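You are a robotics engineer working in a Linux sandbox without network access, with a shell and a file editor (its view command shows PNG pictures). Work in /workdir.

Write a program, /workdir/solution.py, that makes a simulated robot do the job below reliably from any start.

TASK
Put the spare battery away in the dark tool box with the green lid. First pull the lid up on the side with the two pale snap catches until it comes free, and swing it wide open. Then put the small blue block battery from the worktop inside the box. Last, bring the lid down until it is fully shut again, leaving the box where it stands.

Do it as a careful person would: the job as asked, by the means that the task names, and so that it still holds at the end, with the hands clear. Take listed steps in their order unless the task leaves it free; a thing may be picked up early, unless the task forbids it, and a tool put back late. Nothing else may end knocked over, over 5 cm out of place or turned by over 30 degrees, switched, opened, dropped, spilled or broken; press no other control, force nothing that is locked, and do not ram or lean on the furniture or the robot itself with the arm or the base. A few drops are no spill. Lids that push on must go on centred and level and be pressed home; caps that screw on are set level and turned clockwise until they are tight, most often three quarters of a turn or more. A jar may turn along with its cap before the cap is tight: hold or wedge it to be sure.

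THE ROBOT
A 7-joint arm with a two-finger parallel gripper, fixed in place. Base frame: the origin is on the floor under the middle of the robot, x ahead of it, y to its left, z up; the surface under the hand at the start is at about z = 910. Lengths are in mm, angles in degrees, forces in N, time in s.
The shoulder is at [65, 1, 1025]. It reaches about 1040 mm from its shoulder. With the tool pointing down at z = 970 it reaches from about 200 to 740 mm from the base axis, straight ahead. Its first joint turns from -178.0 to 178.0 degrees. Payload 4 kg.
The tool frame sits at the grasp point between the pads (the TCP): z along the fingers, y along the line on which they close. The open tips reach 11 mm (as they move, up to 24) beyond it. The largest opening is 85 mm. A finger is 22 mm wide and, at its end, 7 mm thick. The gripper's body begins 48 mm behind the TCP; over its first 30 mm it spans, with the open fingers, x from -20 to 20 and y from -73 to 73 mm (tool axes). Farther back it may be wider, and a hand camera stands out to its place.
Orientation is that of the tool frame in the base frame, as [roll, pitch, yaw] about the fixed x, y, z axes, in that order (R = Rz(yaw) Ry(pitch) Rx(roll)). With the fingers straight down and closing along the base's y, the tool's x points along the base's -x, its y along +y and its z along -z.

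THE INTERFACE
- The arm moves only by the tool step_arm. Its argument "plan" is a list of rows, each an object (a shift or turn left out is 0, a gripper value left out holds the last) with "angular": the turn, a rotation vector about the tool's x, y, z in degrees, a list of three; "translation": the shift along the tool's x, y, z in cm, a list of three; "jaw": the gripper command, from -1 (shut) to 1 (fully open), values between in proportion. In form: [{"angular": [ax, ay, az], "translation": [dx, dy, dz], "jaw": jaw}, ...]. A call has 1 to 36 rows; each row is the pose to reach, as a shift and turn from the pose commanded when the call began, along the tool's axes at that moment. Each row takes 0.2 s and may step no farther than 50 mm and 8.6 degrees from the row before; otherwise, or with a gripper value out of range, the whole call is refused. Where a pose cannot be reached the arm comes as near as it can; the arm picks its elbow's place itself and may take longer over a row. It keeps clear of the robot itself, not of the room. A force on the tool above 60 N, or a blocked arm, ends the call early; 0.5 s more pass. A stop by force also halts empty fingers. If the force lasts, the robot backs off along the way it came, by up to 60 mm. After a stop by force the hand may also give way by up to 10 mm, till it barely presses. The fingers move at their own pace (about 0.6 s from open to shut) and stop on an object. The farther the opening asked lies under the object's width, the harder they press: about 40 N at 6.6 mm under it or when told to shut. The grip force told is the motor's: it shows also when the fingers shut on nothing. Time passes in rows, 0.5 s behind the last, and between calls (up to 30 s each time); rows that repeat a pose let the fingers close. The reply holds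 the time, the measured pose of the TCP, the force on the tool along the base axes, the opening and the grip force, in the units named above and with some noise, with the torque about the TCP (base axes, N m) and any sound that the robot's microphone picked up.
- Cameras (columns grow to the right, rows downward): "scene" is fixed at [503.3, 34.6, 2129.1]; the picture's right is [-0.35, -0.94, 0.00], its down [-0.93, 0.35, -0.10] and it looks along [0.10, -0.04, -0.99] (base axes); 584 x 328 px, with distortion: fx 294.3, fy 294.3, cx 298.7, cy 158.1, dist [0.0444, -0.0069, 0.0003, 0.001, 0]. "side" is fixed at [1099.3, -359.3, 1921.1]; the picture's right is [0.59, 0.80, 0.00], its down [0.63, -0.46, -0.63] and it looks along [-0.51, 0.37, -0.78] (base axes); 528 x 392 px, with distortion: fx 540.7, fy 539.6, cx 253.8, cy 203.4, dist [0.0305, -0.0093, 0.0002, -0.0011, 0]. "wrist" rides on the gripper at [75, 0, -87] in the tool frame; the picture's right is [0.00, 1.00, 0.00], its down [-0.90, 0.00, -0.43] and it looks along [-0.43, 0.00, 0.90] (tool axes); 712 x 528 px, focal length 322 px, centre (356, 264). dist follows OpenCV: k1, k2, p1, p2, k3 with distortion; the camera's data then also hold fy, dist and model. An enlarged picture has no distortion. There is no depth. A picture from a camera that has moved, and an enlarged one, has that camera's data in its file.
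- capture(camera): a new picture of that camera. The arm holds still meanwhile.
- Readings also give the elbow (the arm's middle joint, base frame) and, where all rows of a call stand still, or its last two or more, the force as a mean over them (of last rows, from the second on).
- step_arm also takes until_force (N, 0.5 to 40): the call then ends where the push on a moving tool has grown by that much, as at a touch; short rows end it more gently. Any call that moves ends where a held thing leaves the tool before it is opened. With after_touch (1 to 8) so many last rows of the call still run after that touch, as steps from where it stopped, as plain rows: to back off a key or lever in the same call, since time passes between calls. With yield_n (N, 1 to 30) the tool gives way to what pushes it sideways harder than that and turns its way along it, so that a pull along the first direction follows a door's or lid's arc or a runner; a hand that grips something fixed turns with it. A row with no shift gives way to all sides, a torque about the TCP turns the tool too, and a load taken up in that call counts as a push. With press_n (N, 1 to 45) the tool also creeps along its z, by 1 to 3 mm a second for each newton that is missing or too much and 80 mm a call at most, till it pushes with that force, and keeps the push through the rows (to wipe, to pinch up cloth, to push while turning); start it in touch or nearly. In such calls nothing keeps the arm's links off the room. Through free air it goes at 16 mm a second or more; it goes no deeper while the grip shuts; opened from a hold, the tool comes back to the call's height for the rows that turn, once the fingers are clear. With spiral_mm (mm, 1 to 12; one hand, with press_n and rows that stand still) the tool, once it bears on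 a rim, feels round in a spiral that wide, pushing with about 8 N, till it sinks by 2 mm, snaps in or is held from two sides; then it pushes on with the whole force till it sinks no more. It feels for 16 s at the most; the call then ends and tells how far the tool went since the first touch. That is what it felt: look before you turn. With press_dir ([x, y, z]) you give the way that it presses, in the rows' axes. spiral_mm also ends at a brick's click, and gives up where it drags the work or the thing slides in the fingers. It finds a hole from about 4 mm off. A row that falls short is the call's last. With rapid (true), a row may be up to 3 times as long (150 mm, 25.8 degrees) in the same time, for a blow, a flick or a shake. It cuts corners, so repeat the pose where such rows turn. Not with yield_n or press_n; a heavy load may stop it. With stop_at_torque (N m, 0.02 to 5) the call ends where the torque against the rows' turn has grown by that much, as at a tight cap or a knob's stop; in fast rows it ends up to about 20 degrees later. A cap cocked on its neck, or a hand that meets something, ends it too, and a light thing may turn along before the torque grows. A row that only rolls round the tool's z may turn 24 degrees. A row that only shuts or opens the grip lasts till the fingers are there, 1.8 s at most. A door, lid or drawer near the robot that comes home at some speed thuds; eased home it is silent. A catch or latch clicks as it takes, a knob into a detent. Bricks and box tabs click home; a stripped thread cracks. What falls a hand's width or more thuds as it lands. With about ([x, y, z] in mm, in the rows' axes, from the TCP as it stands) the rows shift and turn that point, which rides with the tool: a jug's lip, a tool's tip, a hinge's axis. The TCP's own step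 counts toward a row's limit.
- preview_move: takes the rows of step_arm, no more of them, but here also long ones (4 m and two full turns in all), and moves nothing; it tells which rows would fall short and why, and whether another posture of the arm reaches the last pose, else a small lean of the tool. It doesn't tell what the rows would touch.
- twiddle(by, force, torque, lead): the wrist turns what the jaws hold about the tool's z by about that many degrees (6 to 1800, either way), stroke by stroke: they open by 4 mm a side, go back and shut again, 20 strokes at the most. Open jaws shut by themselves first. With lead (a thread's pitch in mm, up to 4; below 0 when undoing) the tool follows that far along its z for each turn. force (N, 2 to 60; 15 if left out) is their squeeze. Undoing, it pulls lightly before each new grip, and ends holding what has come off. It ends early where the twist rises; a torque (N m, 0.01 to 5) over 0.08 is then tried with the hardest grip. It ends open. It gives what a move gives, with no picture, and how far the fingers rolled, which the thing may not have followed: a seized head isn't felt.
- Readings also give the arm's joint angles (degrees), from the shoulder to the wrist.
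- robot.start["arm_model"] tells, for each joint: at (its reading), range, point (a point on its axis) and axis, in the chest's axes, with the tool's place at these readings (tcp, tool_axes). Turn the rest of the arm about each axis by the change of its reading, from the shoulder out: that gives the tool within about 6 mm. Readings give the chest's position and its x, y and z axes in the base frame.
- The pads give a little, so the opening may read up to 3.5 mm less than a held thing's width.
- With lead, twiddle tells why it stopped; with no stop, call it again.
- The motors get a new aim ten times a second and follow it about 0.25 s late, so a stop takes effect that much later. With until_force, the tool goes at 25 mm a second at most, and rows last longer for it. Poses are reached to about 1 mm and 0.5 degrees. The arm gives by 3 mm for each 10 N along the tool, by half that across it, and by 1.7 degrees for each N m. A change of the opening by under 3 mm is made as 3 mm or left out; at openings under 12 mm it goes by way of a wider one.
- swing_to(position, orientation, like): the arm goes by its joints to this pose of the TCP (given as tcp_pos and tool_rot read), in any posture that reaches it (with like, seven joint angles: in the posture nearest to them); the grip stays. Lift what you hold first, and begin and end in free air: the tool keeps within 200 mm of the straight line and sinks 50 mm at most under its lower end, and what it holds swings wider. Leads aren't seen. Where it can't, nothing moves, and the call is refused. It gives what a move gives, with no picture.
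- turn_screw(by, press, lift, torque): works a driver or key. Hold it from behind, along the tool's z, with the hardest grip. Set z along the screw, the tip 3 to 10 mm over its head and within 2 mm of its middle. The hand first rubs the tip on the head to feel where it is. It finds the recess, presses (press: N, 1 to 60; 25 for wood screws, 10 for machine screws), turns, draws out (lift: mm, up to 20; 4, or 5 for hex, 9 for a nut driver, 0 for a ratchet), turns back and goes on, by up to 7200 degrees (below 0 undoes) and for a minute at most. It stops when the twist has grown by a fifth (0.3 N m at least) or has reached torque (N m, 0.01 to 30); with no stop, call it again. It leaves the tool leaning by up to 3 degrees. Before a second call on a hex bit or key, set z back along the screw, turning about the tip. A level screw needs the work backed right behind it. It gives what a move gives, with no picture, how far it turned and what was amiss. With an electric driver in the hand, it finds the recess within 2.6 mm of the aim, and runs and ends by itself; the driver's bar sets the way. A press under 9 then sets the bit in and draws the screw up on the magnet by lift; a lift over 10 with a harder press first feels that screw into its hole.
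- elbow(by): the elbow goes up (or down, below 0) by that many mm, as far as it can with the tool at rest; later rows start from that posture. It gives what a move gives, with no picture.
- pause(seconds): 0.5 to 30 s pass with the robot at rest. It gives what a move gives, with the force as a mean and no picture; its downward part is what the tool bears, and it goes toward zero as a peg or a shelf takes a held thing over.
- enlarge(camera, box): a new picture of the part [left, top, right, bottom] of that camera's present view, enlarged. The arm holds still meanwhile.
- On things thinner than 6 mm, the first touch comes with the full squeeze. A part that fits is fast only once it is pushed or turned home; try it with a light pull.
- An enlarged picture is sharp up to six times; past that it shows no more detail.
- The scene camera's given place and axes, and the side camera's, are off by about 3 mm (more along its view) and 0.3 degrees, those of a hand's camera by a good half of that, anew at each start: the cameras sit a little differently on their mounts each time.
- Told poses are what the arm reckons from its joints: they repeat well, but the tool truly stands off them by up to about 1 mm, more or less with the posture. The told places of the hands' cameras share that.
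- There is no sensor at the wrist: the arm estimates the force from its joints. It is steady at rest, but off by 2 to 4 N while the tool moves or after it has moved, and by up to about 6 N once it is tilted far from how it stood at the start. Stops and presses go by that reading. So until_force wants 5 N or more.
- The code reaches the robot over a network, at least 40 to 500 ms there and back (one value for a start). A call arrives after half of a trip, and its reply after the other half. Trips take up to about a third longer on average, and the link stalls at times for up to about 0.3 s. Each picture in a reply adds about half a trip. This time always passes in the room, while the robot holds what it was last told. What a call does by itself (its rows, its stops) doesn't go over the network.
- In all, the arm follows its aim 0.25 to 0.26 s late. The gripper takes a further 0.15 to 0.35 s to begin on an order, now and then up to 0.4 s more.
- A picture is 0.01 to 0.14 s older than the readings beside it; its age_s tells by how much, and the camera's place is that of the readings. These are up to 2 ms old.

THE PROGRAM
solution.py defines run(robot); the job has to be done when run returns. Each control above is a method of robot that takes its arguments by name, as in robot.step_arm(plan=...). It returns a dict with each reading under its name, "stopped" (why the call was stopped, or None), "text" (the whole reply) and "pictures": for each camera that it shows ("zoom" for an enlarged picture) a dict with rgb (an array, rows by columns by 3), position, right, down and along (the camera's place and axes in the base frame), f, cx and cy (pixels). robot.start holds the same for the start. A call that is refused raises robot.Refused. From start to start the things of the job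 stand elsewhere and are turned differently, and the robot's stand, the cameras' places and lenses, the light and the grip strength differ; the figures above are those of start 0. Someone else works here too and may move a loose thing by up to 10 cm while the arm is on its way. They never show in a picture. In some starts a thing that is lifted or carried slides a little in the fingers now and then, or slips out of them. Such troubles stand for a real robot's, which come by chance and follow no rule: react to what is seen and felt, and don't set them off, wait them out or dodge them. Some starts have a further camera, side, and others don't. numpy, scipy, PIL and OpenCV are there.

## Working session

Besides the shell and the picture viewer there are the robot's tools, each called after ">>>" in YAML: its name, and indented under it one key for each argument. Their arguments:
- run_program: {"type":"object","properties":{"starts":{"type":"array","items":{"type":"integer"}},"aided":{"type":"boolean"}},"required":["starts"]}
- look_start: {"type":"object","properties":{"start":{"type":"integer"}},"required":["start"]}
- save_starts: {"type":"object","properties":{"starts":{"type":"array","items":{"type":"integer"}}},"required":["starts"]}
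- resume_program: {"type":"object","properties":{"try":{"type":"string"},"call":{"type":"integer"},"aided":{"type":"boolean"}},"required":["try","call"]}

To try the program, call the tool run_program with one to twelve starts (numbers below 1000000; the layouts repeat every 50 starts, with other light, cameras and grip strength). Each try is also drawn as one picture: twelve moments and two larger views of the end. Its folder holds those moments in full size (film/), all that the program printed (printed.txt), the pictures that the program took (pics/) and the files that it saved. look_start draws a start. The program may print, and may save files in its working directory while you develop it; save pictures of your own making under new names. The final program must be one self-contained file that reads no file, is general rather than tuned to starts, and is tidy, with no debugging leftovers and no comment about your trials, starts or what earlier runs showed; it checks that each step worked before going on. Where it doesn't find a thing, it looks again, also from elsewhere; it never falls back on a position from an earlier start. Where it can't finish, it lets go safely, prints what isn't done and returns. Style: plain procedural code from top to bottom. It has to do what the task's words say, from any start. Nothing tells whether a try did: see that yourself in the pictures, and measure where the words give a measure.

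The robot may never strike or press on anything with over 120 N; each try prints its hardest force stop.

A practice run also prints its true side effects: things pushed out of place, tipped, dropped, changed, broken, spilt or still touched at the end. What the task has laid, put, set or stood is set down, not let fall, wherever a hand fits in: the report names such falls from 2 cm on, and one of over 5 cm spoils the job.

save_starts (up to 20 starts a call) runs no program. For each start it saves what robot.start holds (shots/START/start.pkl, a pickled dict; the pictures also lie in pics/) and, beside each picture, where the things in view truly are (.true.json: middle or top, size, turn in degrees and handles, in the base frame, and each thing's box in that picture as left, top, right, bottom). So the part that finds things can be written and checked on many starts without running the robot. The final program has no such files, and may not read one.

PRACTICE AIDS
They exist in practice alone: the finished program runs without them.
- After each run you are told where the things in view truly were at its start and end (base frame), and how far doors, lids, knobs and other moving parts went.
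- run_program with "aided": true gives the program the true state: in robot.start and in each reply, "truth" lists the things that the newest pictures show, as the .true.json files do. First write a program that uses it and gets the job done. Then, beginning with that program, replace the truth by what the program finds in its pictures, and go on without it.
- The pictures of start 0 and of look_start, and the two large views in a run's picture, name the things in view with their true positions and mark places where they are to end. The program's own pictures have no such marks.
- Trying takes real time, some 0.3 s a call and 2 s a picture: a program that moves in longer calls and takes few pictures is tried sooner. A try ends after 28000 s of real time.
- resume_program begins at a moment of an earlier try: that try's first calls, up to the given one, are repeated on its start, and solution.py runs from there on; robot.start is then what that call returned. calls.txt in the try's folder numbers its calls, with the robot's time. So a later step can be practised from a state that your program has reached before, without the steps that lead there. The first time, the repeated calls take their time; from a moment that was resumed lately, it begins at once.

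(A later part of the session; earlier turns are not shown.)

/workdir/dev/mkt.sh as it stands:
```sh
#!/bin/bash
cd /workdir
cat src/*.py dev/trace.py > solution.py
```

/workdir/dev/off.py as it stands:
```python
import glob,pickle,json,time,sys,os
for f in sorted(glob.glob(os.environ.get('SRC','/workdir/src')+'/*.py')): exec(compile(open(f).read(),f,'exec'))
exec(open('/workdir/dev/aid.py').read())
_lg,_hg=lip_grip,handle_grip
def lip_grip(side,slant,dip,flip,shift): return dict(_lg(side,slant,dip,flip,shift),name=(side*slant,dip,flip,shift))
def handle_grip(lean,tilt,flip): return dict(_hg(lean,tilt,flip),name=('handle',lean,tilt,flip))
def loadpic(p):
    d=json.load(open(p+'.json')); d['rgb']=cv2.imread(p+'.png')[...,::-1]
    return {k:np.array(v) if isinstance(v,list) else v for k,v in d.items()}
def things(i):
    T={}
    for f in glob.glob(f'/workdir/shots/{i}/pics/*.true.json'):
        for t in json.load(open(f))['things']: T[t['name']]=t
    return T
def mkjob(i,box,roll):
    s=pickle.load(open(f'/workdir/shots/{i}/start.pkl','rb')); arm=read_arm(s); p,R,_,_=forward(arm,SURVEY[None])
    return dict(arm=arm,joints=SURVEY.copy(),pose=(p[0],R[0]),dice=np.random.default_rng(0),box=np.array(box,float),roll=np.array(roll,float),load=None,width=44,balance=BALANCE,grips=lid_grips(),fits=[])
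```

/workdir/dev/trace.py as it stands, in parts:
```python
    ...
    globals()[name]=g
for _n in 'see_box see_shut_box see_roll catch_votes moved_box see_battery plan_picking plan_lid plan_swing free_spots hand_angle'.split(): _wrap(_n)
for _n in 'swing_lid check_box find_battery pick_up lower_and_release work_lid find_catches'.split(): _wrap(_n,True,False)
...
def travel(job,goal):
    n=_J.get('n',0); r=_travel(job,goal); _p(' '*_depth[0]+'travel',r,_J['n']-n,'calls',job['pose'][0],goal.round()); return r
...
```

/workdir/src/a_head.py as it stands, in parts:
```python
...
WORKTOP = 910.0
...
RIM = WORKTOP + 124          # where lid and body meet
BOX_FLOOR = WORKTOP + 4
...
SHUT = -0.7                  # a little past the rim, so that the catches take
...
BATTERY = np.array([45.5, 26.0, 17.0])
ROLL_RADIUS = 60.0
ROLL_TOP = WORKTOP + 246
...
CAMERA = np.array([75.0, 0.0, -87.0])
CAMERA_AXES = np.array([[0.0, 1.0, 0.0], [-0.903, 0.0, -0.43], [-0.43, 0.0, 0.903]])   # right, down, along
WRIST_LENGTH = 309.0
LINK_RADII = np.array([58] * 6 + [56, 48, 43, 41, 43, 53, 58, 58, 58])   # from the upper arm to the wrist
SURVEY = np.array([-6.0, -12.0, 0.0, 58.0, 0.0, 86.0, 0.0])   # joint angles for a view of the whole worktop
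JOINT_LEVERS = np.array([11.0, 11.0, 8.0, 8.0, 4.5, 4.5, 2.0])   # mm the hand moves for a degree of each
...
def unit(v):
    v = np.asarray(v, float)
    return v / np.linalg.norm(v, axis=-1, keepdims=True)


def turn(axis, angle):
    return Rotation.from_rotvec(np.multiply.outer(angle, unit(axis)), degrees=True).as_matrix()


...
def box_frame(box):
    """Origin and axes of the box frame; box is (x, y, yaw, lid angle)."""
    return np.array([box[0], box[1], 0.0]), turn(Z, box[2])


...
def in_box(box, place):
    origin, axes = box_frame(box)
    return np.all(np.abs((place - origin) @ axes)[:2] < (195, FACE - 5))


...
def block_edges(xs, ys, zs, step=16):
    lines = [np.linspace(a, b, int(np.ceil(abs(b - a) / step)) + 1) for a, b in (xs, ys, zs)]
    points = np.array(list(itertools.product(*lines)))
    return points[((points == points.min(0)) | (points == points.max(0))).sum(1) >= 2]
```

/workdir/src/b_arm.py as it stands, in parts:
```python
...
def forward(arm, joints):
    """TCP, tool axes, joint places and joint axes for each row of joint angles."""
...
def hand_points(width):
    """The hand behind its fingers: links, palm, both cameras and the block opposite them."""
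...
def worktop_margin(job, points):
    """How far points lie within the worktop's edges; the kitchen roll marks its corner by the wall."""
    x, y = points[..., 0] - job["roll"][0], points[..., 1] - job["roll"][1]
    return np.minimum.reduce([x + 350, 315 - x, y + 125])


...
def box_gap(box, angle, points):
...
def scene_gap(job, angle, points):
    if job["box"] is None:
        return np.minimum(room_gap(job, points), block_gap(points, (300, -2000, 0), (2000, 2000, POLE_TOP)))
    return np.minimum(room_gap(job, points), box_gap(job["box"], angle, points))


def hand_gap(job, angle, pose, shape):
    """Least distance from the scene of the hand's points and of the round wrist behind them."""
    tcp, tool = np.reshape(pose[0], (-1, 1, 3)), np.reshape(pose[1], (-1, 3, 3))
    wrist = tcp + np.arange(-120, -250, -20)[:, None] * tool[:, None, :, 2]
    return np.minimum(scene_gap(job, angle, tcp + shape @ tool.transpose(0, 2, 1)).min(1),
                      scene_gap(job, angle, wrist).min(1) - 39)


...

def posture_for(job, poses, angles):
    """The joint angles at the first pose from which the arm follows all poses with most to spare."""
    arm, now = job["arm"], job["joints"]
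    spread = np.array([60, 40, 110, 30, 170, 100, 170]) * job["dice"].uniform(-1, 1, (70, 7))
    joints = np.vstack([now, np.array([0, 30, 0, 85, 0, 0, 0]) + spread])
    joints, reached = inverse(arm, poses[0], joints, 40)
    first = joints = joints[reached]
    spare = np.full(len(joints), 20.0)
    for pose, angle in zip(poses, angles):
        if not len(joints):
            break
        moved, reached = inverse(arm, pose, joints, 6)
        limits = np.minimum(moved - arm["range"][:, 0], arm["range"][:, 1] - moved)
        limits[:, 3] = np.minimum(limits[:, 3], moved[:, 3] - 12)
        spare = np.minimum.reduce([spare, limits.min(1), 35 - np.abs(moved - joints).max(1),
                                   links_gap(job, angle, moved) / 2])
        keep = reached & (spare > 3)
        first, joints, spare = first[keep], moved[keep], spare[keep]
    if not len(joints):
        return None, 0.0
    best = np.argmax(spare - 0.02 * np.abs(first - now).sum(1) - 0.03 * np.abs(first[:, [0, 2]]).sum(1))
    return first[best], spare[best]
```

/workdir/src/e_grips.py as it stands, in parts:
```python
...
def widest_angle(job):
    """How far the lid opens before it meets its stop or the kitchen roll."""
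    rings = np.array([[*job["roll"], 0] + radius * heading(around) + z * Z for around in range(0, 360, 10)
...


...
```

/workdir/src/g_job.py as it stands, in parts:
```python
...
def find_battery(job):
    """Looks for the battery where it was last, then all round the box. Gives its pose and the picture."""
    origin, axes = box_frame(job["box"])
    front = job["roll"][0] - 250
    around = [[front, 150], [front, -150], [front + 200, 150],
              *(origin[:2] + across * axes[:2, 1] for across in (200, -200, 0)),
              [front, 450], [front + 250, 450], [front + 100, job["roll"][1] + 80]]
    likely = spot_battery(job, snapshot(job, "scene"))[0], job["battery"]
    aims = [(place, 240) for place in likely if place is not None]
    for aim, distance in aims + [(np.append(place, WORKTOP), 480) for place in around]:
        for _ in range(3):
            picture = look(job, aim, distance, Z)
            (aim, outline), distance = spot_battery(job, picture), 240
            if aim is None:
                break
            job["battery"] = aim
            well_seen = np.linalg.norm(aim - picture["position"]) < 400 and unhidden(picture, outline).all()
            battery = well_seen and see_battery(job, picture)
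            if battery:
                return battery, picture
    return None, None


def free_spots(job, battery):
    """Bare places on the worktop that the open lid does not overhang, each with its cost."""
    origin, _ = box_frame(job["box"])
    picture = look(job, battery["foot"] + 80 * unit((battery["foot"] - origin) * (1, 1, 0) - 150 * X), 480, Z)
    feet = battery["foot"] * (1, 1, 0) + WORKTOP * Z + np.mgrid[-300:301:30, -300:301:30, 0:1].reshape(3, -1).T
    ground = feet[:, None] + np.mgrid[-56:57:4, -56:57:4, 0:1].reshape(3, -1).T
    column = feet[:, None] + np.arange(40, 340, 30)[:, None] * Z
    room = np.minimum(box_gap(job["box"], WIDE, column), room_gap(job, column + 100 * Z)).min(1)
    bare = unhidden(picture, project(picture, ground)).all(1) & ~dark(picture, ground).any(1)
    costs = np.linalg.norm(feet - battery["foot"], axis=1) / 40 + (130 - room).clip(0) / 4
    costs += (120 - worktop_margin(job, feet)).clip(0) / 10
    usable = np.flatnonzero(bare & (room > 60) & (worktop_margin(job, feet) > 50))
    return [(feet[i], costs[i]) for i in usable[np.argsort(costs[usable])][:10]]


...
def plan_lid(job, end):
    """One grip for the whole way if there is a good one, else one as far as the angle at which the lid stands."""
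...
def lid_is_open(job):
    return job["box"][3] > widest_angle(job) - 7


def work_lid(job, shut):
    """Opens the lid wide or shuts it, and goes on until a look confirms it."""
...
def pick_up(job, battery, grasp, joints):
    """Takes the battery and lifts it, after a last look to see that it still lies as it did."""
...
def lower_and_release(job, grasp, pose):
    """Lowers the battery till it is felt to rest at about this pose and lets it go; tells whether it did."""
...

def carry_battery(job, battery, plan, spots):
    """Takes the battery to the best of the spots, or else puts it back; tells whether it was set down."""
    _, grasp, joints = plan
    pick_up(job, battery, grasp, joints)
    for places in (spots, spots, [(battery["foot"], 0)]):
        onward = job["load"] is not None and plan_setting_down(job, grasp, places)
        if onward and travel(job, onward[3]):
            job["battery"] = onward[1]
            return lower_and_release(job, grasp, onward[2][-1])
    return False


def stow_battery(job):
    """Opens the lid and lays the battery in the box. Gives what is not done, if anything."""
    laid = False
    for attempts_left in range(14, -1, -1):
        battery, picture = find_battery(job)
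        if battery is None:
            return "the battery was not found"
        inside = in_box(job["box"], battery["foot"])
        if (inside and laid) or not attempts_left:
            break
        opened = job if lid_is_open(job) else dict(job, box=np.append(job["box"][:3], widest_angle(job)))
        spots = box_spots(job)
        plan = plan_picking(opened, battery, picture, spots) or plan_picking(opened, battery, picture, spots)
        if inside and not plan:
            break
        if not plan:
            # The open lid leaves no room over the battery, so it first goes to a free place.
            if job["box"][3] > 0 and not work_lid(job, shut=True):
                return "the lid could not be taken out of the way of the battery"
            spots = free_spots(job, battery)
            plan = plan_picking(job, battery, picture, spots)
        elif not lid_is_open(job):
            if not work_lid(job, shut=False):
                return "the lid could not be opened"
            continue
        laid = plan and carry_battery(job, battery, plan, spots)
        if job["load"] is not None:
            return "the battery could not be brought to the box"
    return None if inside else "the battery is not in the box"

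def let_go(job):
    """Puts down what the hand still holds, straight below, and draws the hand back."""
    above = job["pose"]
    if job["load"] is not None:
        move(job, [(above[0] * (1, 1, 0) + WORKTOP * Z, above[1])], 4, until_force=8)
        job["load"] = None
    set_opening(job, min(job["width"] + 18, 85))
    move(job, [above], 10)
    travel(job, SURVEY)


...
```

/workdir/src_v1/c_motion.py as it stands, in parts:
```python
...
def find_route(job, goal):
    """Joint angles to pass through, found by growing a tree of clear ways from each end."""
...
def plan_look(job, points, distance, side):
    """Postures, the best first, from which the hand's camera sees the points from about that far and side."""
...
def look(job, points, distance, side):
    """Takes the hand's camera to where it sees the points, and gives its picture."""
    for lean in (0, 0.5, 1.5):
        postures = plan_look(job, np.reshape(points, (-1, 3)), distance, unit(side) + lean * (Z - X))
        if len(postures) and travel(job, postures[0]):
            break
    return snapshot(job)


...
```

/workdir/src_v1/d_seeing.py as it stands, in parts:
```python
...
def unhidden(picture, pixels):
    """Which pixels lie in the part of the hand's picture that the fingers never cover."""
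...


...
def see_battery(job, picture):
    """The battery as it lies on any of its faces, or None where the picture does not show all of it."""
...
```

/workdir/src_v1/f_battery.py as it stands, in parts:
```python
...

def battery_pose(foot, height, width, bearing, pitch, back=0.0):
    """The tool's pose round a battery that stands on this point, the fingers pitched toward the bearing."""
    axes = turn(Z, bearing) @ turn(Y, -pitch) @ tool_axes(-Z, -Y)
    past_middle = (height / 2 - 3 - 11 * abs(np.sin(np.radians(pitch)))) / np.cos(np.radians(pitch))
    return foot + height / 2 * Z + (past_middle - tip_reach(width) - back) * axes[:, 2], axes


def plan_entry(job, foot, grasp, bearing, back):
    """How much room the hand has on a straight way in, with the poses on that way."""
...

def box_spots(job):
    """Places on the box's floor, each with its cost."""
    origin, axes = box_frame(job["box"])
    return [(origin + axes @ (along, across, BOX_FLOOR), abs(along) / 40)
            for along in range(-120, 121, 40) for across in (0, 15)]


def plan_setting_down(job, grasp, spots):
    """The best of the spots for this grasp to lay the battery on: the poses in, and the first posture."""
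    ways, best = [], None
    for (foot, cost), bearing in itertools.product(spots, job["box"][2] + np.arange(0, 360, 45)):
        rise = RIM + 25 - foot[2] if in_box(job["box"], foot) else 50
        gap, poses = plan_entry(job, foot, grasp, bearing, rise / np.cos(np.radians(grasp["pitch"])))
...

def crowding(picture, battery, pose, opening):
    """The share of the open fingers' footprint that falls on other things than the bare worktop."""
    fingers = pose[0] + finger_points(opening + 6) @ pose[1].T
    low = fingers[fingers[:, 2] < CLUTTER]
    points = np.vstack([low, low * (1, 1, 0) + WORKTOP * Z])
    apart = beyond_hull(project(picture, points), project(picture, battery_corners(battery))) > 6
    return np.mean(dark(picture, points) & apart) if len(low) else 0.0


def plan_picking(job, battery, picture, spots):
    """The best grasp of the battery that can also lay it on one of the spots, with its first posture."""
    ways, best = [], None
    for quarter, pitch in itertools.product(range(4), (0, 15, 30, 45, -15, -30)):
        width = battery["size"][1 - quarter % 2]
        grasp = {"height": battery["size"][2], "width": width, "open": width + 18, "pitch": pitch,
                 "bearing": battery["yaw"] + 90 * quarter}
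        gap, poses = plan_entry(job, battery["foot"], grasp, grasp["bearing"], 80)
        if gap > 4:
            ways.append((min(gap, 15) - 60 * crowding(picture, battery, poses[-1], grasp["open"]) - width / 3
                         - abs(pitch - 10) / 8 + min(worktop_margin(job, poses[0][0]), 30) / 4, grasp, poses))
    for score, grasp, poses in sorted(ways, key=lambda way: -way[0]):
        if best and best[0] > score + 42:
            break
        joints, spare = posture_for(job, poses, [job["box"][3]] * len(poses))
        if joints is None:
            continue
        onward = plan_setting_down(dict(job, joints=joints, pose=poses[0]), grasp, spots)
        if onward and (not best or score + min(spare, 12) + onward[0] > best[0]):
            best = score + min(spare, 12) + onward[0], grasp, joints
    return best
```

```bash
cd /workdir && python3 - <<'EOF'
def sub(f,a,b):
    s=open(f).read(); assert s.count(a)==1,(f,a,s.count(a)); open(f,'w').write(s.replace(a,b))
F='src/f_battery.py'; s=open(F).read()
a=s.index('def box_spots'); b=s.index('def crowding')
s=s[:a]+'''def box_spots(job, height):
    """Places at this height over the box's floor, each with its cost."""
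    origin, axes = box_frame(job["box"])
    return np.array([[*(origin + axes @ (along, across, BOX_FLOOR + height)), abs(along) / 40 + abs(across) / 20]
                     for along in range(-120, 121, 15) for across in range(-30, 46, 15)])


def rough_ways(job, grasp, spots):
    """For each bearing the two spots where hand and forearm have most room, the best first."""
    ways = []
    for bearing in job["box"][2] + np.arange(0, 360, 15):
        places, axes = battery_pose(spots[:, :3], grasp["height"], grasp["width"], bearing, grasp["pitch"])
        wrists = places - WRIST_LENGTH * axes[:, 2]
        stretch = np.linalg.norm(wrists - 130 * axes[:, 2] - job["arm"]["points"][1], axis=1)
        stretch = np.maximum(stretch, np.linalg.norm(wrists - job["arm"]["points"][1], axis=1))
        room = np.minimum(hand_gap(job, job["box"][3], (places, axes), hand_points(grasp["open"])),
                          forearm_gap(job, wrists))
        turning = Rotation.from_matrix(job["pose"][1].T @ axes).magnitude()
        scores = (room.clip(max=20) - spots[:, 3] - (stretch - 620).clip(0) / 20 - 2 * turning
                  + worktop_margin(job, places - 130 * axes[:, 2]).clip(max=30) / 4)
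        usable = np.flatnonzero((room > 6) & (stretch < 725))
        ways += [(scores[i], spots[i, :3], bearing) for i in usable[np.argsort(-scores[usable])][:2]]
    return sorted(ways, key=lambda way: -way[0])


def plan_setting_down(job, grasp, spots):
    """The best of the spots for this grasp to lay the battery on: the poses in, and the first posture."""
    plans = []
    for score, foot, bearing in rough_ways(job, grasp, spots):
        rise = RIM + 25 - foot[2] if in_box(job["box"], foot) else 50
        gap, poses = plan_entry(job, foot, grasp, bearing, rise / np.cos(np.radians(grasp["pitch"])))
        joints, spare = posture_for(job, poses, [job["box"][3]] * len(poses)) if gap > 6 else (None, 0)
        if joints is not None:
            score += min(spare, 12) + min(gap - 12, 0) - np.abs(joints - job["joints"]) @ JOINT_LEVERS / 250
            plans.append((score, foot, poses, joints))
        if len(plans) == 10:
            break
    return max(plans, key=lambda plan: plan[0], default=None)


'''+s[b:]
open(F,'w').write(s)
sub(F,'(0, 15, 30, 45, -15, -30)','(0, 15, 28, 38, 46, -15, -30)')
sub(F,'''onward[0], grasp, joints
''','''onward[0], grasp, joints, onward
''')
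sub(F,'''one of the spots, with its first posture."""''','''one of the spots: its first posture, and the way on."""''')
sub('src/b_arm.py','''def posture_for(''','''def forearm_gap(job, wrists):
    """About the most room that the forearm has on its way to each wrist place, wherever the elbow goes."""
    shoulder = job["arm"]["points"][1]
    upper, fore = np.linalg.norm(np.diff(job["arm"]["points"][1::2], axis=0), axis=1)
    span, out = np.linalg.norm(wrists - shoulder, axis=1, keepdims=True), unit(wrists - shoulder)
    along = ((upper ** 2 - fore ** 2 + span ** 2) / (2 * span)).clip(max=upper)
    side, swivels = unit(np.cross(Z, out)), np.radians(np.arange(-100, 101, 25))[:, None, None]
    across = np.cos(swivels) * np.cross(out, side) + np.sin(swivels) * side
    points = np.linspace(shoulder + along * out + np.sqrt(upper ** 2 - along ** 2) * across, wrists, 8, axis=2)
    return (scene_gap(job, job["box"][3], points) - LINK_RADII[5:13]).min(2).max(0)


def posture_for(''')
G='src/g_job.py'
sub(G,'''    return [(feet[i], costs[i]) for i in usable[np.argsort(costs[usable])][:10]]
''','''    return np.column_stack([feet, costs])[usable]
''')
sub(G,'''    usable = np.flatnonzero(bare & (room > 60) & (worktop_margin(job, feet) > 50))
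''','''    usable = bare & (room > 60) & (worktop_margin(job, feet) > 50)
''')
EOF
cat > dev/q5.py <<'EOF'
exec(open('/workdir/dev/off.py').read())
LAY=pickle.load(open('/workdir/dev/lay40.pkl','rb'))
for i in (34,0,3,10):
  b,r,_,_=LAY[i]; job=mkjob(i,b,r); W=widest_angle(job); job['box'][3]=W
  print(i,np.linalg.norm(np.diff(job["arm"]["points"][1::2], axis=0), axis=1))
  for h in (0,15,30)[:3 if i==34 else 1]:
    for pitch in (0,15,28,38,46,-15,-30):
        t=time.time(); grasp=dict(height=17,width=26,open=44,pitch=pitch); w=rough_ways(job,grasp,box_spots(job,h)); t1=time.time(); p=plan_setting_down(job,grasp,box_spots(job,h))
        print(' h',h,'pitch',pitch,len(w),p and (round(p[0]),(p[1]-box_frame(b)[0])@box_frame(b)[1],p[3]),round(t1-t,1),round(time.time()-t1,1))
EOF
time python3 dev/q5.py
```

```text
34 [420.9 314.5]
 h 0 pitch 0 0 None 0.3 0.3
 h 0 pitch 15 0 None 0.3 0.3
 h 0 pitch 28 2 None 0.3 0.3
 h 0 pitch 38 5 (7, array([-15.,  15., 914.]), array([ 37.2,  63. ,  94.3,  36.6, -39.9,  98.4, -61.7])) 0.3 0.4
 h 0 pitch 46 4 (-2, array([ 15.,  15., 914.]), array([ 43.4,  59.5,  77.4,  43.9, -15.9,  88.9, -69.8])) 0.3 0.4
 h 0 pitch -15 0 None 0.3 0.3
 h 0 pitch -30 0 None 0.3 0.3
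 h 15 pitch 0 0 None 0.3 0.3
 h 15 pitch 15 0 None 0.3 0.3
 h 15 pitch 28 2 (4, array([-60.,  15., 929.]), array([ 25.7,  61.4,  93.6,  21.7, -53.1, 108.3, -65.1])) 0.3 0.4
 h 15 pitch 38 4 (18, array([-30.,  15., 929.]), array([ 36.3,  61.7,  88.4,  34.6, -35.1,  98. , -64.1])) 0.3 0.5
 h 15 pitch 46 5 (15, array([  0.,  15., 929.]), array([ 42.2,  59. ,  74.2,  42.3, -13.5,  89.3, -71.1])) 0.3 0.4
 h 15 pitch -15 0 None 0.3 0.3
 h 15 pitch -30 0 None 0.3 0.3
 h 30 pitch 0 0 None 0.3 0.3
 h 30 pitch 15 18 (13, array([-60.,  15., 944.]), array([-6.5, 36.8, -0.5, 48.7, -1.1, 79.6,  5.6])) 0.3 0.7
 h 30 pitch 28 4 (3, array([-60.,  15., 944.]), array([ 24.9,  61.8,  96.3,  21.6, -55.8, 108.6, -64.3])) 0.3 0.5
 h 30 pitch 38 4 (20, array([-30.,  15., 944.]), array([ 35.4,  60.8,  85.3,  35. , -32.3,  96.6, -64.1])) 0.3 0.5
 h 30 pitch 46 6 (22, array([  0.,  15., 944.]), array([ 41.3,  59.1,  75.4,  43.2, -14.7,  88. , -69.6])) 0.3 0.5
 h 30 pitch -15 18 (10, array([ 15.,  -0., 944.]), array([ -3.1,  45.3,   1.2,  32.6,  11.7,  93.7, 124.9])) 0.3 0.7
 h 30 pitch -30 0 None 0.3 0.3
0 [420.8 314.4]
 h 0 pitch 0 24 (19, array([105.,  -0., 914.]), array([ -6.3,  51.9,  -0.5,  17.5,   0.5, 110.6,  -6.6])) 0.3 0.7
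 h 0 pitch 15 26 (34, array([ 75.,  -0., 914.]), array([-5.2, 31.1, -0.3, 58.6,  2.2, 75.4, -8.1])) 0.3 0.8
 h 0 pitch 28 16 (35, array([  0.,   0., 914.]), array([-2.2, 26.2,  3.9, 71.3,  2.2, 54.8, -8.3])) 0.3 0.8
 h 0 pitch 38 12 (29, array([  0.,   0., 914.]), array([ -1.9,  15.8,   1.3,  92.5,  10. ,  34.6, -16.1])) 0.3 0.8
 h 0 pitch 46 9 (18, array([-15.,  -0., 914.]), array([  1.3,  10. ,   3. , 106. ,  22.7,  20.1, -29.6])) 0.3 0.5
 h 0 pitch -15 18 (25, array([ 45., -15., 914.]), array([ -10.6,   38.4,   -0.5,   45.8,   -6.6,   82.5, -152.5])) 0.3 0.7
 h 0 pitch -30 6 (27, array([-15.,  15., 914.]), array([  3.3,  28.6,   4.4,  68.3,  13.6,  56.9, 147.5])) 0.3 0.6
3 [420.8 314.4]
 h 0 pitch 0 48 (35, array([-30.,  -0., 914.]), array([ -7.4,  27.2,  -3.1,  63.6,   1.4,  89.2, -10.8])) 0.3 0.8
 h 0 pitch 15 48 (35, array([ -0.,  15., 914.]), array([ -3.6,  14.5,   0.3,  83.8,   3.1,  67. , -12.3])) 0.3 0.7
 h 0 pitch 28 32 (33, array([  0.,   0., 914.]), array([  2.4,  10.2, -14.8,  94.6,  30.2,  64.8, -72.6])) 0.3 0.8
 h 0 pitch 38 18 (26, array([  0.,   0., 914.]), array([ 23.9,   6.3,  -4. , 104.5,  41.7,  63.6, -90.5])) 0.3 0.8
 h 0 pitch 46 11 (15, array([ 15.,  -0., 914.]), array([  35. ,    6.4,   -2.5,  110.3,   51.2,   66.9, -105.6])) 0.3 0.5
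 h 0 pitch -15 36 (31, array([  0., -15., 914.]), array([ 1.1, 24.2, -5.8, 70. , 17.3, 83.9, 96.8])) 0.3 0.8
 h 0 pitch -30 12 (28, array([ 15.,  -0., 914.]), array([ 12.6,   9.6,  -2.8,  95.8,  30.1,  62.3, 107.9])) 0.3 0.7
10 [420.8 314.4]
 h 0 pitch 0 48 (34, array([  0.,   0., 914.]), array([-19.8,  20.6,   2.3,  73.6,  -0.8,  85.8, -33.1])) 0.3 0.8
 h 0 pitch 15 48 (34, array([  0., -15., 914.]), array([-10.4,   7. ,   4.1,  93.3,   6.5,  66.4, -27.7])) 0.3 0.8
 h 0 pitch 28 32 (32, array([  0., -30., 914.]), array([-14.5,  -2.5, -10.8, 107.9,  19.9,  53.1, -45.5])) 0.3 0.8
 h 0 pitch 38 24 (26, array([  0.,   0., 914.]), array([  22.1,   18.1,    2.4,   89.1,   35.9,   85.2, -112.1])) 0.3 0.8
 h 0 pitch 46 17 (14, array([-15.,  -0., 914.]), array([  26.7,   22. ,   -1. ,   89.2,   41.9,   90.6, -120.9])) 0.3 0.7
 h 0 pitch -15 36 (32, array([ -0.,  15., 914.]), array([-2.1, 22.1,  7.7, 73. , 11.5, 89.2, 73.5])) 0.3 0.8
 h 0 pitch -30 12 (29, array([-15.,  -0., 914.]), array([ 8.1, 15.4, -1.4, 88.3, 30.7, 80.5, 79.1])) 0.3 0.8
real	0m37.273s
user	0m36.258s
sys	0m1.094s
```

```bash
cd /workdir && python3 - <<'EOF'
def sub(f,a,b):
    s=open(f).read(); assert s.count(a)==1,(f,a,s.count(a)); open(f,'w').write(s.replace(a,b))
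F='src/f_battery.py'; s=open(F).read()
a=s.index('def box_spots'); b=s.index('def rough_ways')
s=s[:a]+s[b:]
s=s.replace('''def crowding(''','''def box_spots(job):
    """Places in the open box, each with its cost: on its floor, or as near to that as the arm gets."""
    origin, axes = box_frame(job["box"])
    grid = np.mgrid[-120:121:15, -30:46:15, 0:1].reshape(3, -1).T
    for height in (0, 15, 30, 42):
        spots = np.column_stack([origin + grid @ axes.T + (BOX_FLOOR + height) * Z, np.abs(grid) @ (0.025, 0.05, 0)])
        if any(plan_setting_down(job, battery_grasp(BATTERY[1:], 0, pitch), spots) for pitch in PITCHES):
            return spots
    return None


def crowding(''')
s=s.replace('''def battery_pose(''','''def battery_grasp(section, bearing, pitch):
    """A pinch across the battery, whose section between the pads has this width and height."""
    return {"width": section[0], "height": section[1], "open": section[0] + 18, "bearing": bearing, "pitch": pitch}


def battery_pose(''')
open(F,'w').write(s)
sub(F,'''(0, 15, 28, 38, 46, -15, -30)):
        width = battery["size"][1 - quarter % 2]
        grasp = {"height": battery["size"][2], "width": width, "open": width + 18, "pitch": pitch,
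                 "bearing": battery["yaw"] + 90 * quarter}
''','''PITCHES):
        grasp = battery_grasp(battery["size"][[1 - quarter % 2, 2]], battery["yaw"] + 90 * quarter, pitch)
''')
sub(F,'''            ways.append((min(gap, 15) - 60 * crowding(picture, battery, poses[-1], grasp["open"]) - width / 3
                         - abs(pitch - 10) / 8 + min(worktop_margin(job, poses[0][0]), 30) / 4, grasp, poses))
''','''            cost = 60 * crowding(picture, battery, poses[-1], grasp["open"]) + grasp["width"] / 3 + abs(pitch - 10) / 8
            ways.append((min(gap, 15) + min(worktop_margin(job, poses[0][0]), 30) / 4 - cost, grasp, poses))
''')
sub('src/a_head.py','''ROLL_RADIUS =''','''PITCHES = (15, 28, 38, 0, 46, -15, -30)   # how far the fingers may lean from the upright to hold the battery
ROLL_RADIUS =''')
G='src/g_job.py'; s=open(G).read()
a=s.index('def carry_battery'); b=s.index('def let_go')
s=s[:a]+'''def carry_battery(job, battery, plan, spots):
    """Takes the battery to the best of the spots, or else puts it back; tells whether it was set down."""
    _, grasp, joints, foreseen = plan
    pick_up(job, battery, grasp, joints)
    for places in (spots, spots, np.array([[*battery["foot"], 0]])):
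        onward = job["load"] is not None and (plan_setting_down(job, grasp, places) or foreseen)
        if onward and travel(job, onward[3]):
            job["battery"] = onward[1]
            return lower_and_release(job, grasp, onward[2][-1])
    return False


def stow_battery(job):
    """Opens the lid and lays the battery in the box. Gives what is not done, if anything."""
    laid, shifts = False, 0
    for attempts_left in range(14, -1, -1):
        battery, picture = find_battery(job)
        if battery is None:
            return "the battery was not found"
        inside = in_box(job["box"], battery["foot"])
        if (inside and laid) or not attempts_left:
            break
        opened = job if lid_is_open(job) else dict(job, box=np.append(job["box"][:3], widest_angle(job)))
        spots = box_spots(opened)
        if spots is None:
            return "the arm cannot reach into the open box"
        plan = plan_picking(opened, battery, picture, spots) or plan_picking(opened, battery, picture, spots)
        if not plan and (inside or shifts == 5):
            break
        if not plan:
            # With the lid open the battery cannot be taken from where it lies, so it first goes to a free place.
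            if job["box"][3] > 0 and not work_lid(job, shut=True):
                return "the lid could not be taken out of the way of the battery"
            spots, shifts = free_spots(job, battery), shifts + 1
            plan = plan_picking(job, battery, picture, spots)
        elif not lid_is_open(job):
            if not work_lid(job, shut=False):
                return "the lid could not be opened"
            continue
        laid = plan and carry_battery(job, battery, plan, spots)
        if job["load"] is not None:
            return "the battery could not be brought to the box"
        if laid and job["battery"][2] > BOX_FLOOR and in_box(job["box"], job["battery"]):
            print("The arm does not reach the box's floor, so the battery was let go a little above it.")
    return None if inside else "the battery is not in the box"


'''+s[b:]
open(G,'w').write(s)
EOF
cat > dev/cov.py <<'EOF'
exec(open('/workdir/dev/off.py').read())
from scipy.spatial import ConvexHull
def layouts(seed,n,lo,hi):
    rs=np.random.default_rng(seed); out=[]
    edge=block_edges((-200,200),(-110,110),(0,0),10)
    while len(out)<n:
        roll=np.array([rs.choice([680,730,780]),rs.choice([-410,-460,-510])],float)
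        rel=np.array([rs.uniform(-240,105),rs.uniform(220,435)]); yaw=rs.uniform(lo,hi)
        P=rel+edge@turn(Z,yaw).T[:,:2]
        if np.linalg.norm(P,axis=1).min()<95 or P[:,0].max()>312 or P[:,0].min()<-410 or P[:,1].min()<-110: continue
        if ((P[:,1]>560)&(P[:,0]>-170)).any() or not 485<rel[0]+roll[0]<870: continue
        out.append((np.array([*(rel+roll),yaw,0]),roll))
    return out
def nm(p): return p and (p[0]['name'],round(p[2]))
def sight(job,q,pt):
    p,R,_,_=forward(job['arm'],q[None]); eye=p[0]+R[0]@CAMERA; l=(pt-eye)@R[0]@CAMERA_AXES.T
    return round(np.linalg.norm(eye-pt)),round(box_gap(job['box'],job['box'][3],np.linspace(eye,pt,100)).min()),bool(abs(l[0])<l[2] and -.78*l[2]<l[1]<.08*l[2])
if __name__=='__main__':
  seed,n,lo,hi=map(int,sys.argv[1:5])
  for box,roll in sorted(layouts(seed,n,lo,hi),key=lambda l:l[0][2]):
    t=time.time(); job=mkjob(34,box,roll); W=widest_angle(job); o=[]
    for end in (W-2,SHUT):
        for k in range(2):
            p=plan_lid(job,end); o.append(nm(p))
            if p and find_route(job,p[1]) is None: o.append('NOROUTE')
            if not p or p[2]==end: break
            job['box'][3]=p[2]
        job['box'][3]=W
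    sp=box_spots(job); o.append('h %s'%(None if sp is None else sp[0,2]-BOX_FLOOR))
    if sp is not None:
        ps=[(pt,plan_setting_down(job,battery_grasp(BATTERY[1:],0,pt),sp)) for pt in PITCHES[:5]]; ps=[(pt,p) for pt,p in ps if p]
        o.append([pt for pt,_ in ps])
        if ps:
            pl=max(ps,key=lambda x:x[1][0])[1]; pt=pl[1]*(1,1,0)+(WORKTOP+10)*Z; j2=dict(job,joints=pl[3])
            if find_route(j2,SURVEY) is None: o.append('NOROUTE')
            L=[]
            for lean,far in ((0,1),(0,1.4),(0,1.8)):
                q=plan_look(j2,pt[None],240*far,Z+lean*(Z-X)); L.append(sight(job,q[0],pt) if len(q) else None)
                if L[-1] and L[-1][1]>5 and L[-1][2]: break
            o.append(L)
    print(box[:3].round(),roll,W,*o,round(time.time()-t),flush=True)
EOF
export OMP_NUM_THREADS=1 OPENBLAS_NUM_THREADS=1; (timeout 560 python3 dev/cov.py 1 14 205 270 > dev/c1.txt 2>&1 & timeout 560 python3 dev/cov.py 2 14 270 335 > dev/c2.txt 2>&1; wait); cat dev/c1.txt dev/c2.txt | sed "s/'//g; s/\.0//g; s/, /,/g"
```

```text
[ 636. -163.  207.] [ 730. -510.] 105 ((-64,0,-1,14),103) ((-64,0,-1,14),-1) h 0 [15,28,38,0,46] [(247,89,True)] 11
[672. -91. 209.] [ 730. -410.] 105 ((-72,35,1,-35),103) ((-72,35,1,-35),-1) h 0 [15,28,38,0,46] [(205,88,True)] 14
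[ 624. -235.  210.] [ 780. -510.] 105 ((-76,35,1,-35),103) ((-76,35,1,-35),-1) h 0 [15,28,38,0,46] [(234,87,True)] 22
[ 817. -149.  210.] [ 780. -410.] 105 ((handle,-55,0,1),103) ((handle,-55,0,1),-1) h 0 [15,28,38,46] [(233,74,True)] 20
[ 659. -144.  214.] [ 730. -410.] 105 ((handle,-20,0,1),103) ((handle,-20,0,1),-1) h 0 [15,28,38,0,46] [(227,88,True)] 19
[ 558. -173.  218.] [ 680. -510.] 105 ((-72,35,1,-35),69) ((-45,0,1,-6),103) ((-40,0,-1,-6),69) ((-72,35,1,-35),-1) h 0 [15,28,38,0,46] [(255,83,True)] 24
[ 567. -216.  218.] [ 680. -460.] 105 ((handle,-20,0,1),69) ((-50,0,-1,-6),103) ((-50,0,-1,-6),69) ((handle,-20,0,1),-1) h 0 [15,28,38,0,46] [(239,74,True)] 32
[ 679. -146.  222.] [ 780. -410.] 105 ((handle,-20,0,-1),69) ((-55,0,-1,-6),103) ((-55,0,-1,-6),69) ((handle,-20,0,-1),-1) h 0 [15,28,38,0,46] [(249,85,True)] 30
[ 790. -174.  223.] [ 780. -510.] 105 ((handle,-55,0,1),69) ((-72,35,1,-35),103) ((-72,35,1,-35),69) ((handle,-55,0,1),-1) h 0 [15,28,38,46] [(251,74,True)] 38
[ 598. -123.  242.] [ 730. -410.] 105 ((handle,40,12,1),103) ((-60,0,-1,-6),69) ((handle,-55,0,1),-1) h 0 [15,28,38,0,46] [(233,88,True)] 32
[ 587. -244.  247.] [ 730. -510.] 105 ((handle,55,0,-1),103) ((handle,-55,12,1),-1) h 0 [15,38,0] [(249,87,True)] 35
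[492. -51. 252.] [ 730. -410.] 105 ((-76,35,-1,-35),103) ((-76,35,-1,-35),-1) h 0 [15,28,38,0,46] [(261,86,True)] 25
[ 666. -180.  254.] [ 730. -510.] 105 ((handle,55,12,-1),103) ((handle,-55,12,1),-1) h 15 [15,38,0,46] [(249,44,True)] 36
[ 537. -186.  269.] [ 680. -510.] 105 ((80,42,1,-35),69) ((50,0,1,-6),103) ((50,0,1,-6),69) ((80,42,-1,-35),-1) h 0 [15,28,38,0,46] [(242,85,True)] 41
[717. -69. 280.] [ 730. -410.] 105 ((handle,55,0,-1),69) ((72,35,-1,-35),103) ((72,35,-1,-35),69) ((handle,55,0,-1),-1) h 0 [15,28,38,46] [(247,73,True)] 44
[ 776. -206.  282.] [ 780. -510.] 105 ((handle,40,12,1),69) ((72,35,-1,-35),103) ((72,35,-1,-35),69) ((handle,40,12,1),-1) h 0 [15,28,38,46] [(253,59,True)] 44
[ 542. -208.  284.] [ 780. -460.] 105 ((60,0,1,-6),103) ((60,0,1,-6),-1) h 0 [15,28,38,0,46] [(256,88,True)] 15
[ 557. -178.  284.] [ 680. -510.] 105 ((64,0,1,14),103) ((64,0,1,14),-1) h 0 [15,28,38,0,46] [(249,89,True)] 15
[ 524. -189.  293.] [ 680. -510.] 105 ((50,0,1,-6),103) ((55,0,1,-6),-1) h 0 [15,28,38,0,46] [(243,74,True)] 8
[ 513. -154.  293.] [ 730. -410.] 105 ((55,0,1,-6),103) ((50,0,1,-6),-1) h 0 [15,28,38,0,46] [(242,88,True)] 11
[ 523. -257.  295.] [ 680. -510.] 105 ((45,0,1,-6),103) ((45,0,1,-6),-1) h 0 [15,28,38,0,46] [(250,74,True)] 8
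[ 582. -234.  297.] [ 730. -510.] 105 ((55,0,1,-6),103) ((55,0,1,-6),-1) h 0 [15,28,38,0,46] [(249,74,True)] 8
[ 771. -149.  311.] [ 780. -460.] 91 ((handle,40,0,1),89) ((handle,40,0,1),-1) h 0 [15,28,38,0,46] [(198,87,True)] 24
[859. -89. 315.] [ 780. -410.] 105 ((handle,55,0,-1),103) ((handle,55,0,-1),-1) h 0 [15,28,38,46] [(241,74,True)] 25
[579. -90. 323.] [ 730. -410.] 105 ((40,0,1,-6),103) ((40,0,1,-6),-1) h 0 [15,28,38,0,46] [(250,88,True)] 7
[ 674. -134.  329.] [ 680. -460.] 105 ((40,0,1,-6),103) ((40,0,1,-6),-1) h 0 [15,28,38,0,46] [(244,86,True)] 6
[ 704. -132.  331.] [ 730. -460.] 105 ((40,0,1,-6),103) ((40,0,1,-6),-1) h 0 [15,28,38,0,46] [(232,87,True)] 6
[ 728. -207.  333.] [ 680. -510.] 105 ((40,0,1,-6),103) ((40,0,1,-6),-1) h 0 [15,28,38,0,46] [(234,85,True)] 6
```

```bash
cd /workdir && sed -i 's/if ((P\[:,1\]>560)&(P\[:,0\]>-170)).any() or not 485</if ((P[:,1]>560)\&(P[:,0]>-170)).any() or not float(os.environ.get("XMIN",485))</' dev/cov.py && export OMP_NUM_THREADS=1 OPENBLAS_NUM_THREADS=1; (XMIN=660 timeout 570 python3 dev/cov.py 3 12 235 305 > dev/c1.txt 2>&1 & timeout 570 python3 dev/cov.py 4 36 20 205 > dev/c2.txt 2>&1; wait); cat dev/c1.txt dev/c2.txt | sed "s/'//g; s/\.0//g; s/, /,/g"
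```

```text
[ 696. -195.  238.] [ 780. -460.] 105 ((handle,-55,0,1),69) ((-72,35,1,-35),103) ((-72,35,1,-35),69) ((handle,-55,0,1),-1) h 0 [28,38,46] [(224,72,True)] 38
[ 728. -101.  252.] [ 680. -410.] 105 ((handle,-55,12,1),103) ((handle,-55,12,1),-1) h 0 [38] [(244,74,True)] 30
[ 736. -117.  264.] [ 680. -410.] 105 ((handle,40,24,1),69) ((72,35,-1,-35),103) ((72,35,-1,-35),69) ((handle,40,24,1),-1) h 42 [15,38,46] [None,None,(531,34,True)] 45
[ 808. -114.  266.] [ 730. -460.] 105 None None h None 32
[ 755. -156.  267.] [ 730. -460.] 105 ((handle,40,24,1),69) ((72,35,-1,-35),103) ((72,35,-1,-35),69) ((handle,40,24,1),-1) h 15 [38,46] [None,None,(531,46,True)] 42
[ 764. -179.  270.] [ 780. -510.] 105 ((handle,55,24,-1),69) ((72,35,-1,-35),103) ((72,35,-1,-35),69) ((handle,55,24,-1),-1) h 0 [38,46] [None,None,(513,43,True)] 45
[711. -60. 272.] [ 780. -410.] 105 ((handle,40,12,1),69) ((72,35,-1,-35),103) ((handle,55,12,-1),-1) h 0 [38] [(223,74,True)] 42
[ 776. -172.  274.] [ 780. -510.] 105 ((handle,55,12,-1),103) ((handle,55,12,-1),-1) h 0 [38,46] [None,None,(562,60,True)] 34
[ 725. -123.  275.] [ 680. -460.] 105 ((handle,55,12,-1),69) ((72,35,-1,-35),103) ((72,35,-1,-35),69) ((handle,55,12,-1),-1) h 0 [28,38,46] [(247,74,True)] 38
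[ 677. -169.  281.] [ 680. -510.] 105 ((handle,55,0,-1),69) ((60,0,1,-6),103) ((60,0,1,-6),69) ((handle,55,0,-1),-1) h 0 [15,28,38,0,46] [(238,88,True)] 31
[808. -93. 287.] [ 730. -410.] 105 ((handle,55,12,-1),69) ((72,35,-1,-35),103) ((72,35,-1,-35),69) ((handle,55,12,-1),-1) h 0 [28,38,46] [(258,74,True)] 33
[ 804. -134.  290.] [ 780. -460.] 105 ((handle,40,12,1),69) ((72,35,-1,-35),103) ((72,35,-1,-35),69) ((handle,40,12,1),-1) h 0 [15,28,38,46] [(250,59,True)] 37
[776. -83.  21.] [ 780. -460.] 105 ((40,0,1,-6),69) ((72,-15,1,-35),103) ((72,-15,1,-35),69) ((40,0,1,-6),-1) h 0 [15,28,38,0,46] [(241,85,True)] 25
[ 810. -119.   26.] [ 730. -410.] 94 ((45,0,1,-6),69) ((72,-15,1,-35),92) ((72,-15,1,-35),69) ((45,0,1,-6),-1) h 0 [15,28,38,46] [(234,59,True)] 21
[ 773. -236.   30.] [ 780. -510.] 101 ((50,0,1,-6),69) ((72,-30,1,-35),99) ((72,-30,1,-35),69) ((50,0,1,-6),-1) h 0 [15,28,38,46] [(239,59,True)] 25
[ 653. -196.   34.] [ 730. -510.] 105 ((25,0,-1,14),69) ((72,-15,1,-35),103) ((72,-15,1,-35),69) ((15,0,-1,-26),-1) h 0 [15,28,38,0,46] [(249,74,True)] 37
[ 593. -205.   45.] [ 730. -510.] 105 ((64,0,1,-26),69) ((72,-30,1,-35),103) ((72,-30,1,-35),69) ((64,0,1,-26),-1) h 0 [15,28,38,0,46] [(249,73,True)] 49
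[ 549. -159.   80.] [ 780. -460.] 105 ((40,0,1,-6),69) ((-72,-30,1,-35),103) ((-72,-30,1,-35),69) ((40,0,1,-6),-1) h 0 [15,28,38,0,46] [(241,87,True)] 36
[ 638. -127.   97.] [ 780. -410.] 105 ((-60,0,-1,-6),69) ((-72,-30,1,-35),103) ((-72,-45,1,-35),69) ((-60,0,-1,-6),-1) h 0 [15,28,38,0,46] [(250,74,True)] 41
[ 618. -129.  109.] [ 730. -410.] 105 ((-68,28,-1,-35),69) ((-72,-15,-1,-35),103) ((-72,-15,-1,-35),69) ((-68,28,-1,-35),-1) h 0 [15,28,38,0,46] [(230,71,True)] 45
[ 689. -131.  116.] [ 780. -460.] 105 ((-25,0,-1,14),69) ((-72,-15,-1,-35),103) ((-72,-30,1,-35),69) ((-25,0,1,-6),-1) h 0 [15,28,38,0,46] [(246,71,True)] 36
[ 861. -252.  133.] [ 780. -510.] 105 ((-60,0,-1,-6),69) ((-76,-45,1,-35),103) ((-76,-30,-1,-35),69) ((-60,0,-1,-6),-1) h 0 [28,38,46] [(288,74,True)] 26
[ 578. -136.  136.] [ 730. -410.] 105 ((-45,0,-1,14),103) ((-45,0,1,-6),-1) h 0 [15,28,38,0,46] [(241,89,True)] 17
[ 645. -177.  137.] [ 680. -510.] 105 ((-55,0,-1,14),103) ((-55,0,-1,14),-1) h 0 [15,28,38,0,46] [(247,84,True)] 12
[ 617. -128.  139.] [ 780. -460.] 105 ((-50,0,-1,14),103) ((-50,0,-1,14),-1) h 0 [15,28,38,0,46] [(244,88,True)] 14
[ 729. -220.  140.] [ 730. -510.] 105 ((-60,0,-1,-6),103) ((-60,0,-1,-26),-1) h 0 [15,28,38,0,46] [(243,87,True)] 8
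[ 747. -124.  144.] [ 680. -460.] 105 ((-60,0,-1,-26),103) ((-64,0,-1,-6),-1) h 0 [15,28,38,0,46] [(229,88,True)] 10
[682. -77. 150.] [ 680. -410.] 105 ((-55,0,-1,-6),103) ((-55,0,-1,-6),-1) h 0 [15,28,38,0,46] [(239,83,True)] 8
[ 673. -117.  151.] [ 780. -410.] 105 ((-45,0,-1,-6),103) ((-50,0,-1,-6),-1) h 0 [15,28,38,0,46] [(244,88,True)] 7
[ 834. -163.  153.] [ 780. -460.] 105 ((-64,0,-1,-26),103) ((-64,0,-1,-26),-1) h 0 [15,28,38,46] [(238,88,True)] 9
[ 586. -165.  156.] [ 730. -510.] 105 ((-40,0,1,-6),103) ((-40,0,1,-6),-1) h 0 [15,28,38,0,46] [(239,88,True)] 4
[ 666. -208.  157.] [ 730. -510.] 105 ((-40,0,1,-6),103) ((-40,0,1,-6),-1) h 0 [15,28,38,0,46] [(233,86,True)] 9
[ 622. -118.  162.] [ 780. -410.] 105 ((-40,0,1,-6),103) ((-40,0,1,-6),-1) h 0 [15,28,38,0,46] [(247,89,True)] 8
[ 612. -154.  163.] [ 730. -510.] 105 ((-40,0,1,-6),103) ((-40,0,1,-6),-1) h 0 [15,28,38,0,46] [(258,89,True)] 8
[ 742. -154.  165.] [ 680. -510.] 105 ((-45,0,1,-6),103) ((-45,0,1,-6),-1) h 0 [15,28,38,0,46] [(240,87,True)] 6
[ 626. -159.  172.] [ 780. -410.] 105 ((-55,0,-1,-6),103) ((-55,0,-1,-6),-1) h 0 [15,28,38,0,46] [(233,89,True)] 7
[ 783. -121.  175.] [ 780. -410.] 105 ((-60,0,-1,-26),103) ((-60,0,-1,-26),-1) h 0 [15,28,38,0,46] [(242,89,True)] 8
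[ 744. -168.  175.] [ 680. -510.] 105 ((-45,0,1,-6),103) ((-45,0,1,-6),-1) h 0 [15,28,38,0,46] [(228,89,True)] 18
[ 859. -120.  180.] [ 780. -510.] 105 ((-55,0,-1,-6),103) ((-55,0,-1,-6),-1) h 0 [15,28,38,46] [(236,87,True)] 6
[ 768. -267.  181.] [ 680. -510.] 105 ((handle,-40,0,1),103) ((handle,-40,0,1),-1) h 0 [15,28,38,46] [(240,82,True)] 12
[639. -82. 186.] [ 780. -410.] 105 ((-55,0,-1,-6),103) ((-55,0,-1,-6),-1) h 0 [15,28,38,0,46] [(239,88,True)] 7
[ 659. -155.  189.] [ 680. -410.] 105 ((-72,35,1,-35),103) ((-72,35,1,-35),-1) h 0 [15,28,38,0,46] [(252,88,True)] 10
[ 741. -232.  192.] [ 780. -510.] 105 ((-72,35,1,-35),103) ((-72,35,1,-35),-1) h 0 [15,28,38,0,46] [(240,89,True)] 10
[ 799. -157.  192.] [ 780. -460.] 105 ((-72,35,1,-35),103) ((-72,35,1,-35),-1) h 0 [15,28,38,46] [(246,87,True)] 16
[ 812. -172.  194.] [ 780. -410.] 105 ((handle,-40,0,1),103) ((handle,-40,0,1),-1) h 0 [15,28,38,46] [(236,80,True)] 14
```

```bash
cd /workdir && python3 - <<'EOF'
def sub(f,a,b):
    s=open(f).read(); assert s.count(a)==1,(f,a,s.count(a)); open(f,'w').write(s.replace(a,b))
sub('src/c_motion.py','''    for lean in (0, 0.5, 1.5):
        postures = plan_look(job, np.reshape(points, (-1, 3)), distance, unit(side) + lean * (Z - X))
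''','''    for farther, lean in ((1, 0), (1, 0.5), (1.4, 0), (1.8, 0), (1.8, 0.3), (1, 1.5)):
        postures = plan_look(job, np.reshape(points, (-1, 3)), farther * distance, unit(side) + lean * (Z - X))
''')
G='src/g_job.py'
sub(G,'''            well_seen = np.linalg.norm(aim - picture["position"]) < 400 and unhidden(picture, outline).all()
            battery = well_seen and see_battery(job, picture)
''','''            near = np.linalg.norm(aim - picture["position"]) < (620 if in_box(job["box"], aim) else 400)
            battery = near and unhidden(picture, outline).all() and see_battery(job, picture)
''')
sub(G,'''            return "the battery was not found"
''','''            # If it was let go at rest in the box and shows nowhere else, the box hides it.
            return None if laid and in_box(job["box"], job["battery"]) else "the battery was not found"
''')
EOF
sed -i "s/'see_box see_shut_box/'box_spots see_box see_shut_box/" dev/trace.py; bash dev/mkt.sh
```

```text
(no output)
```

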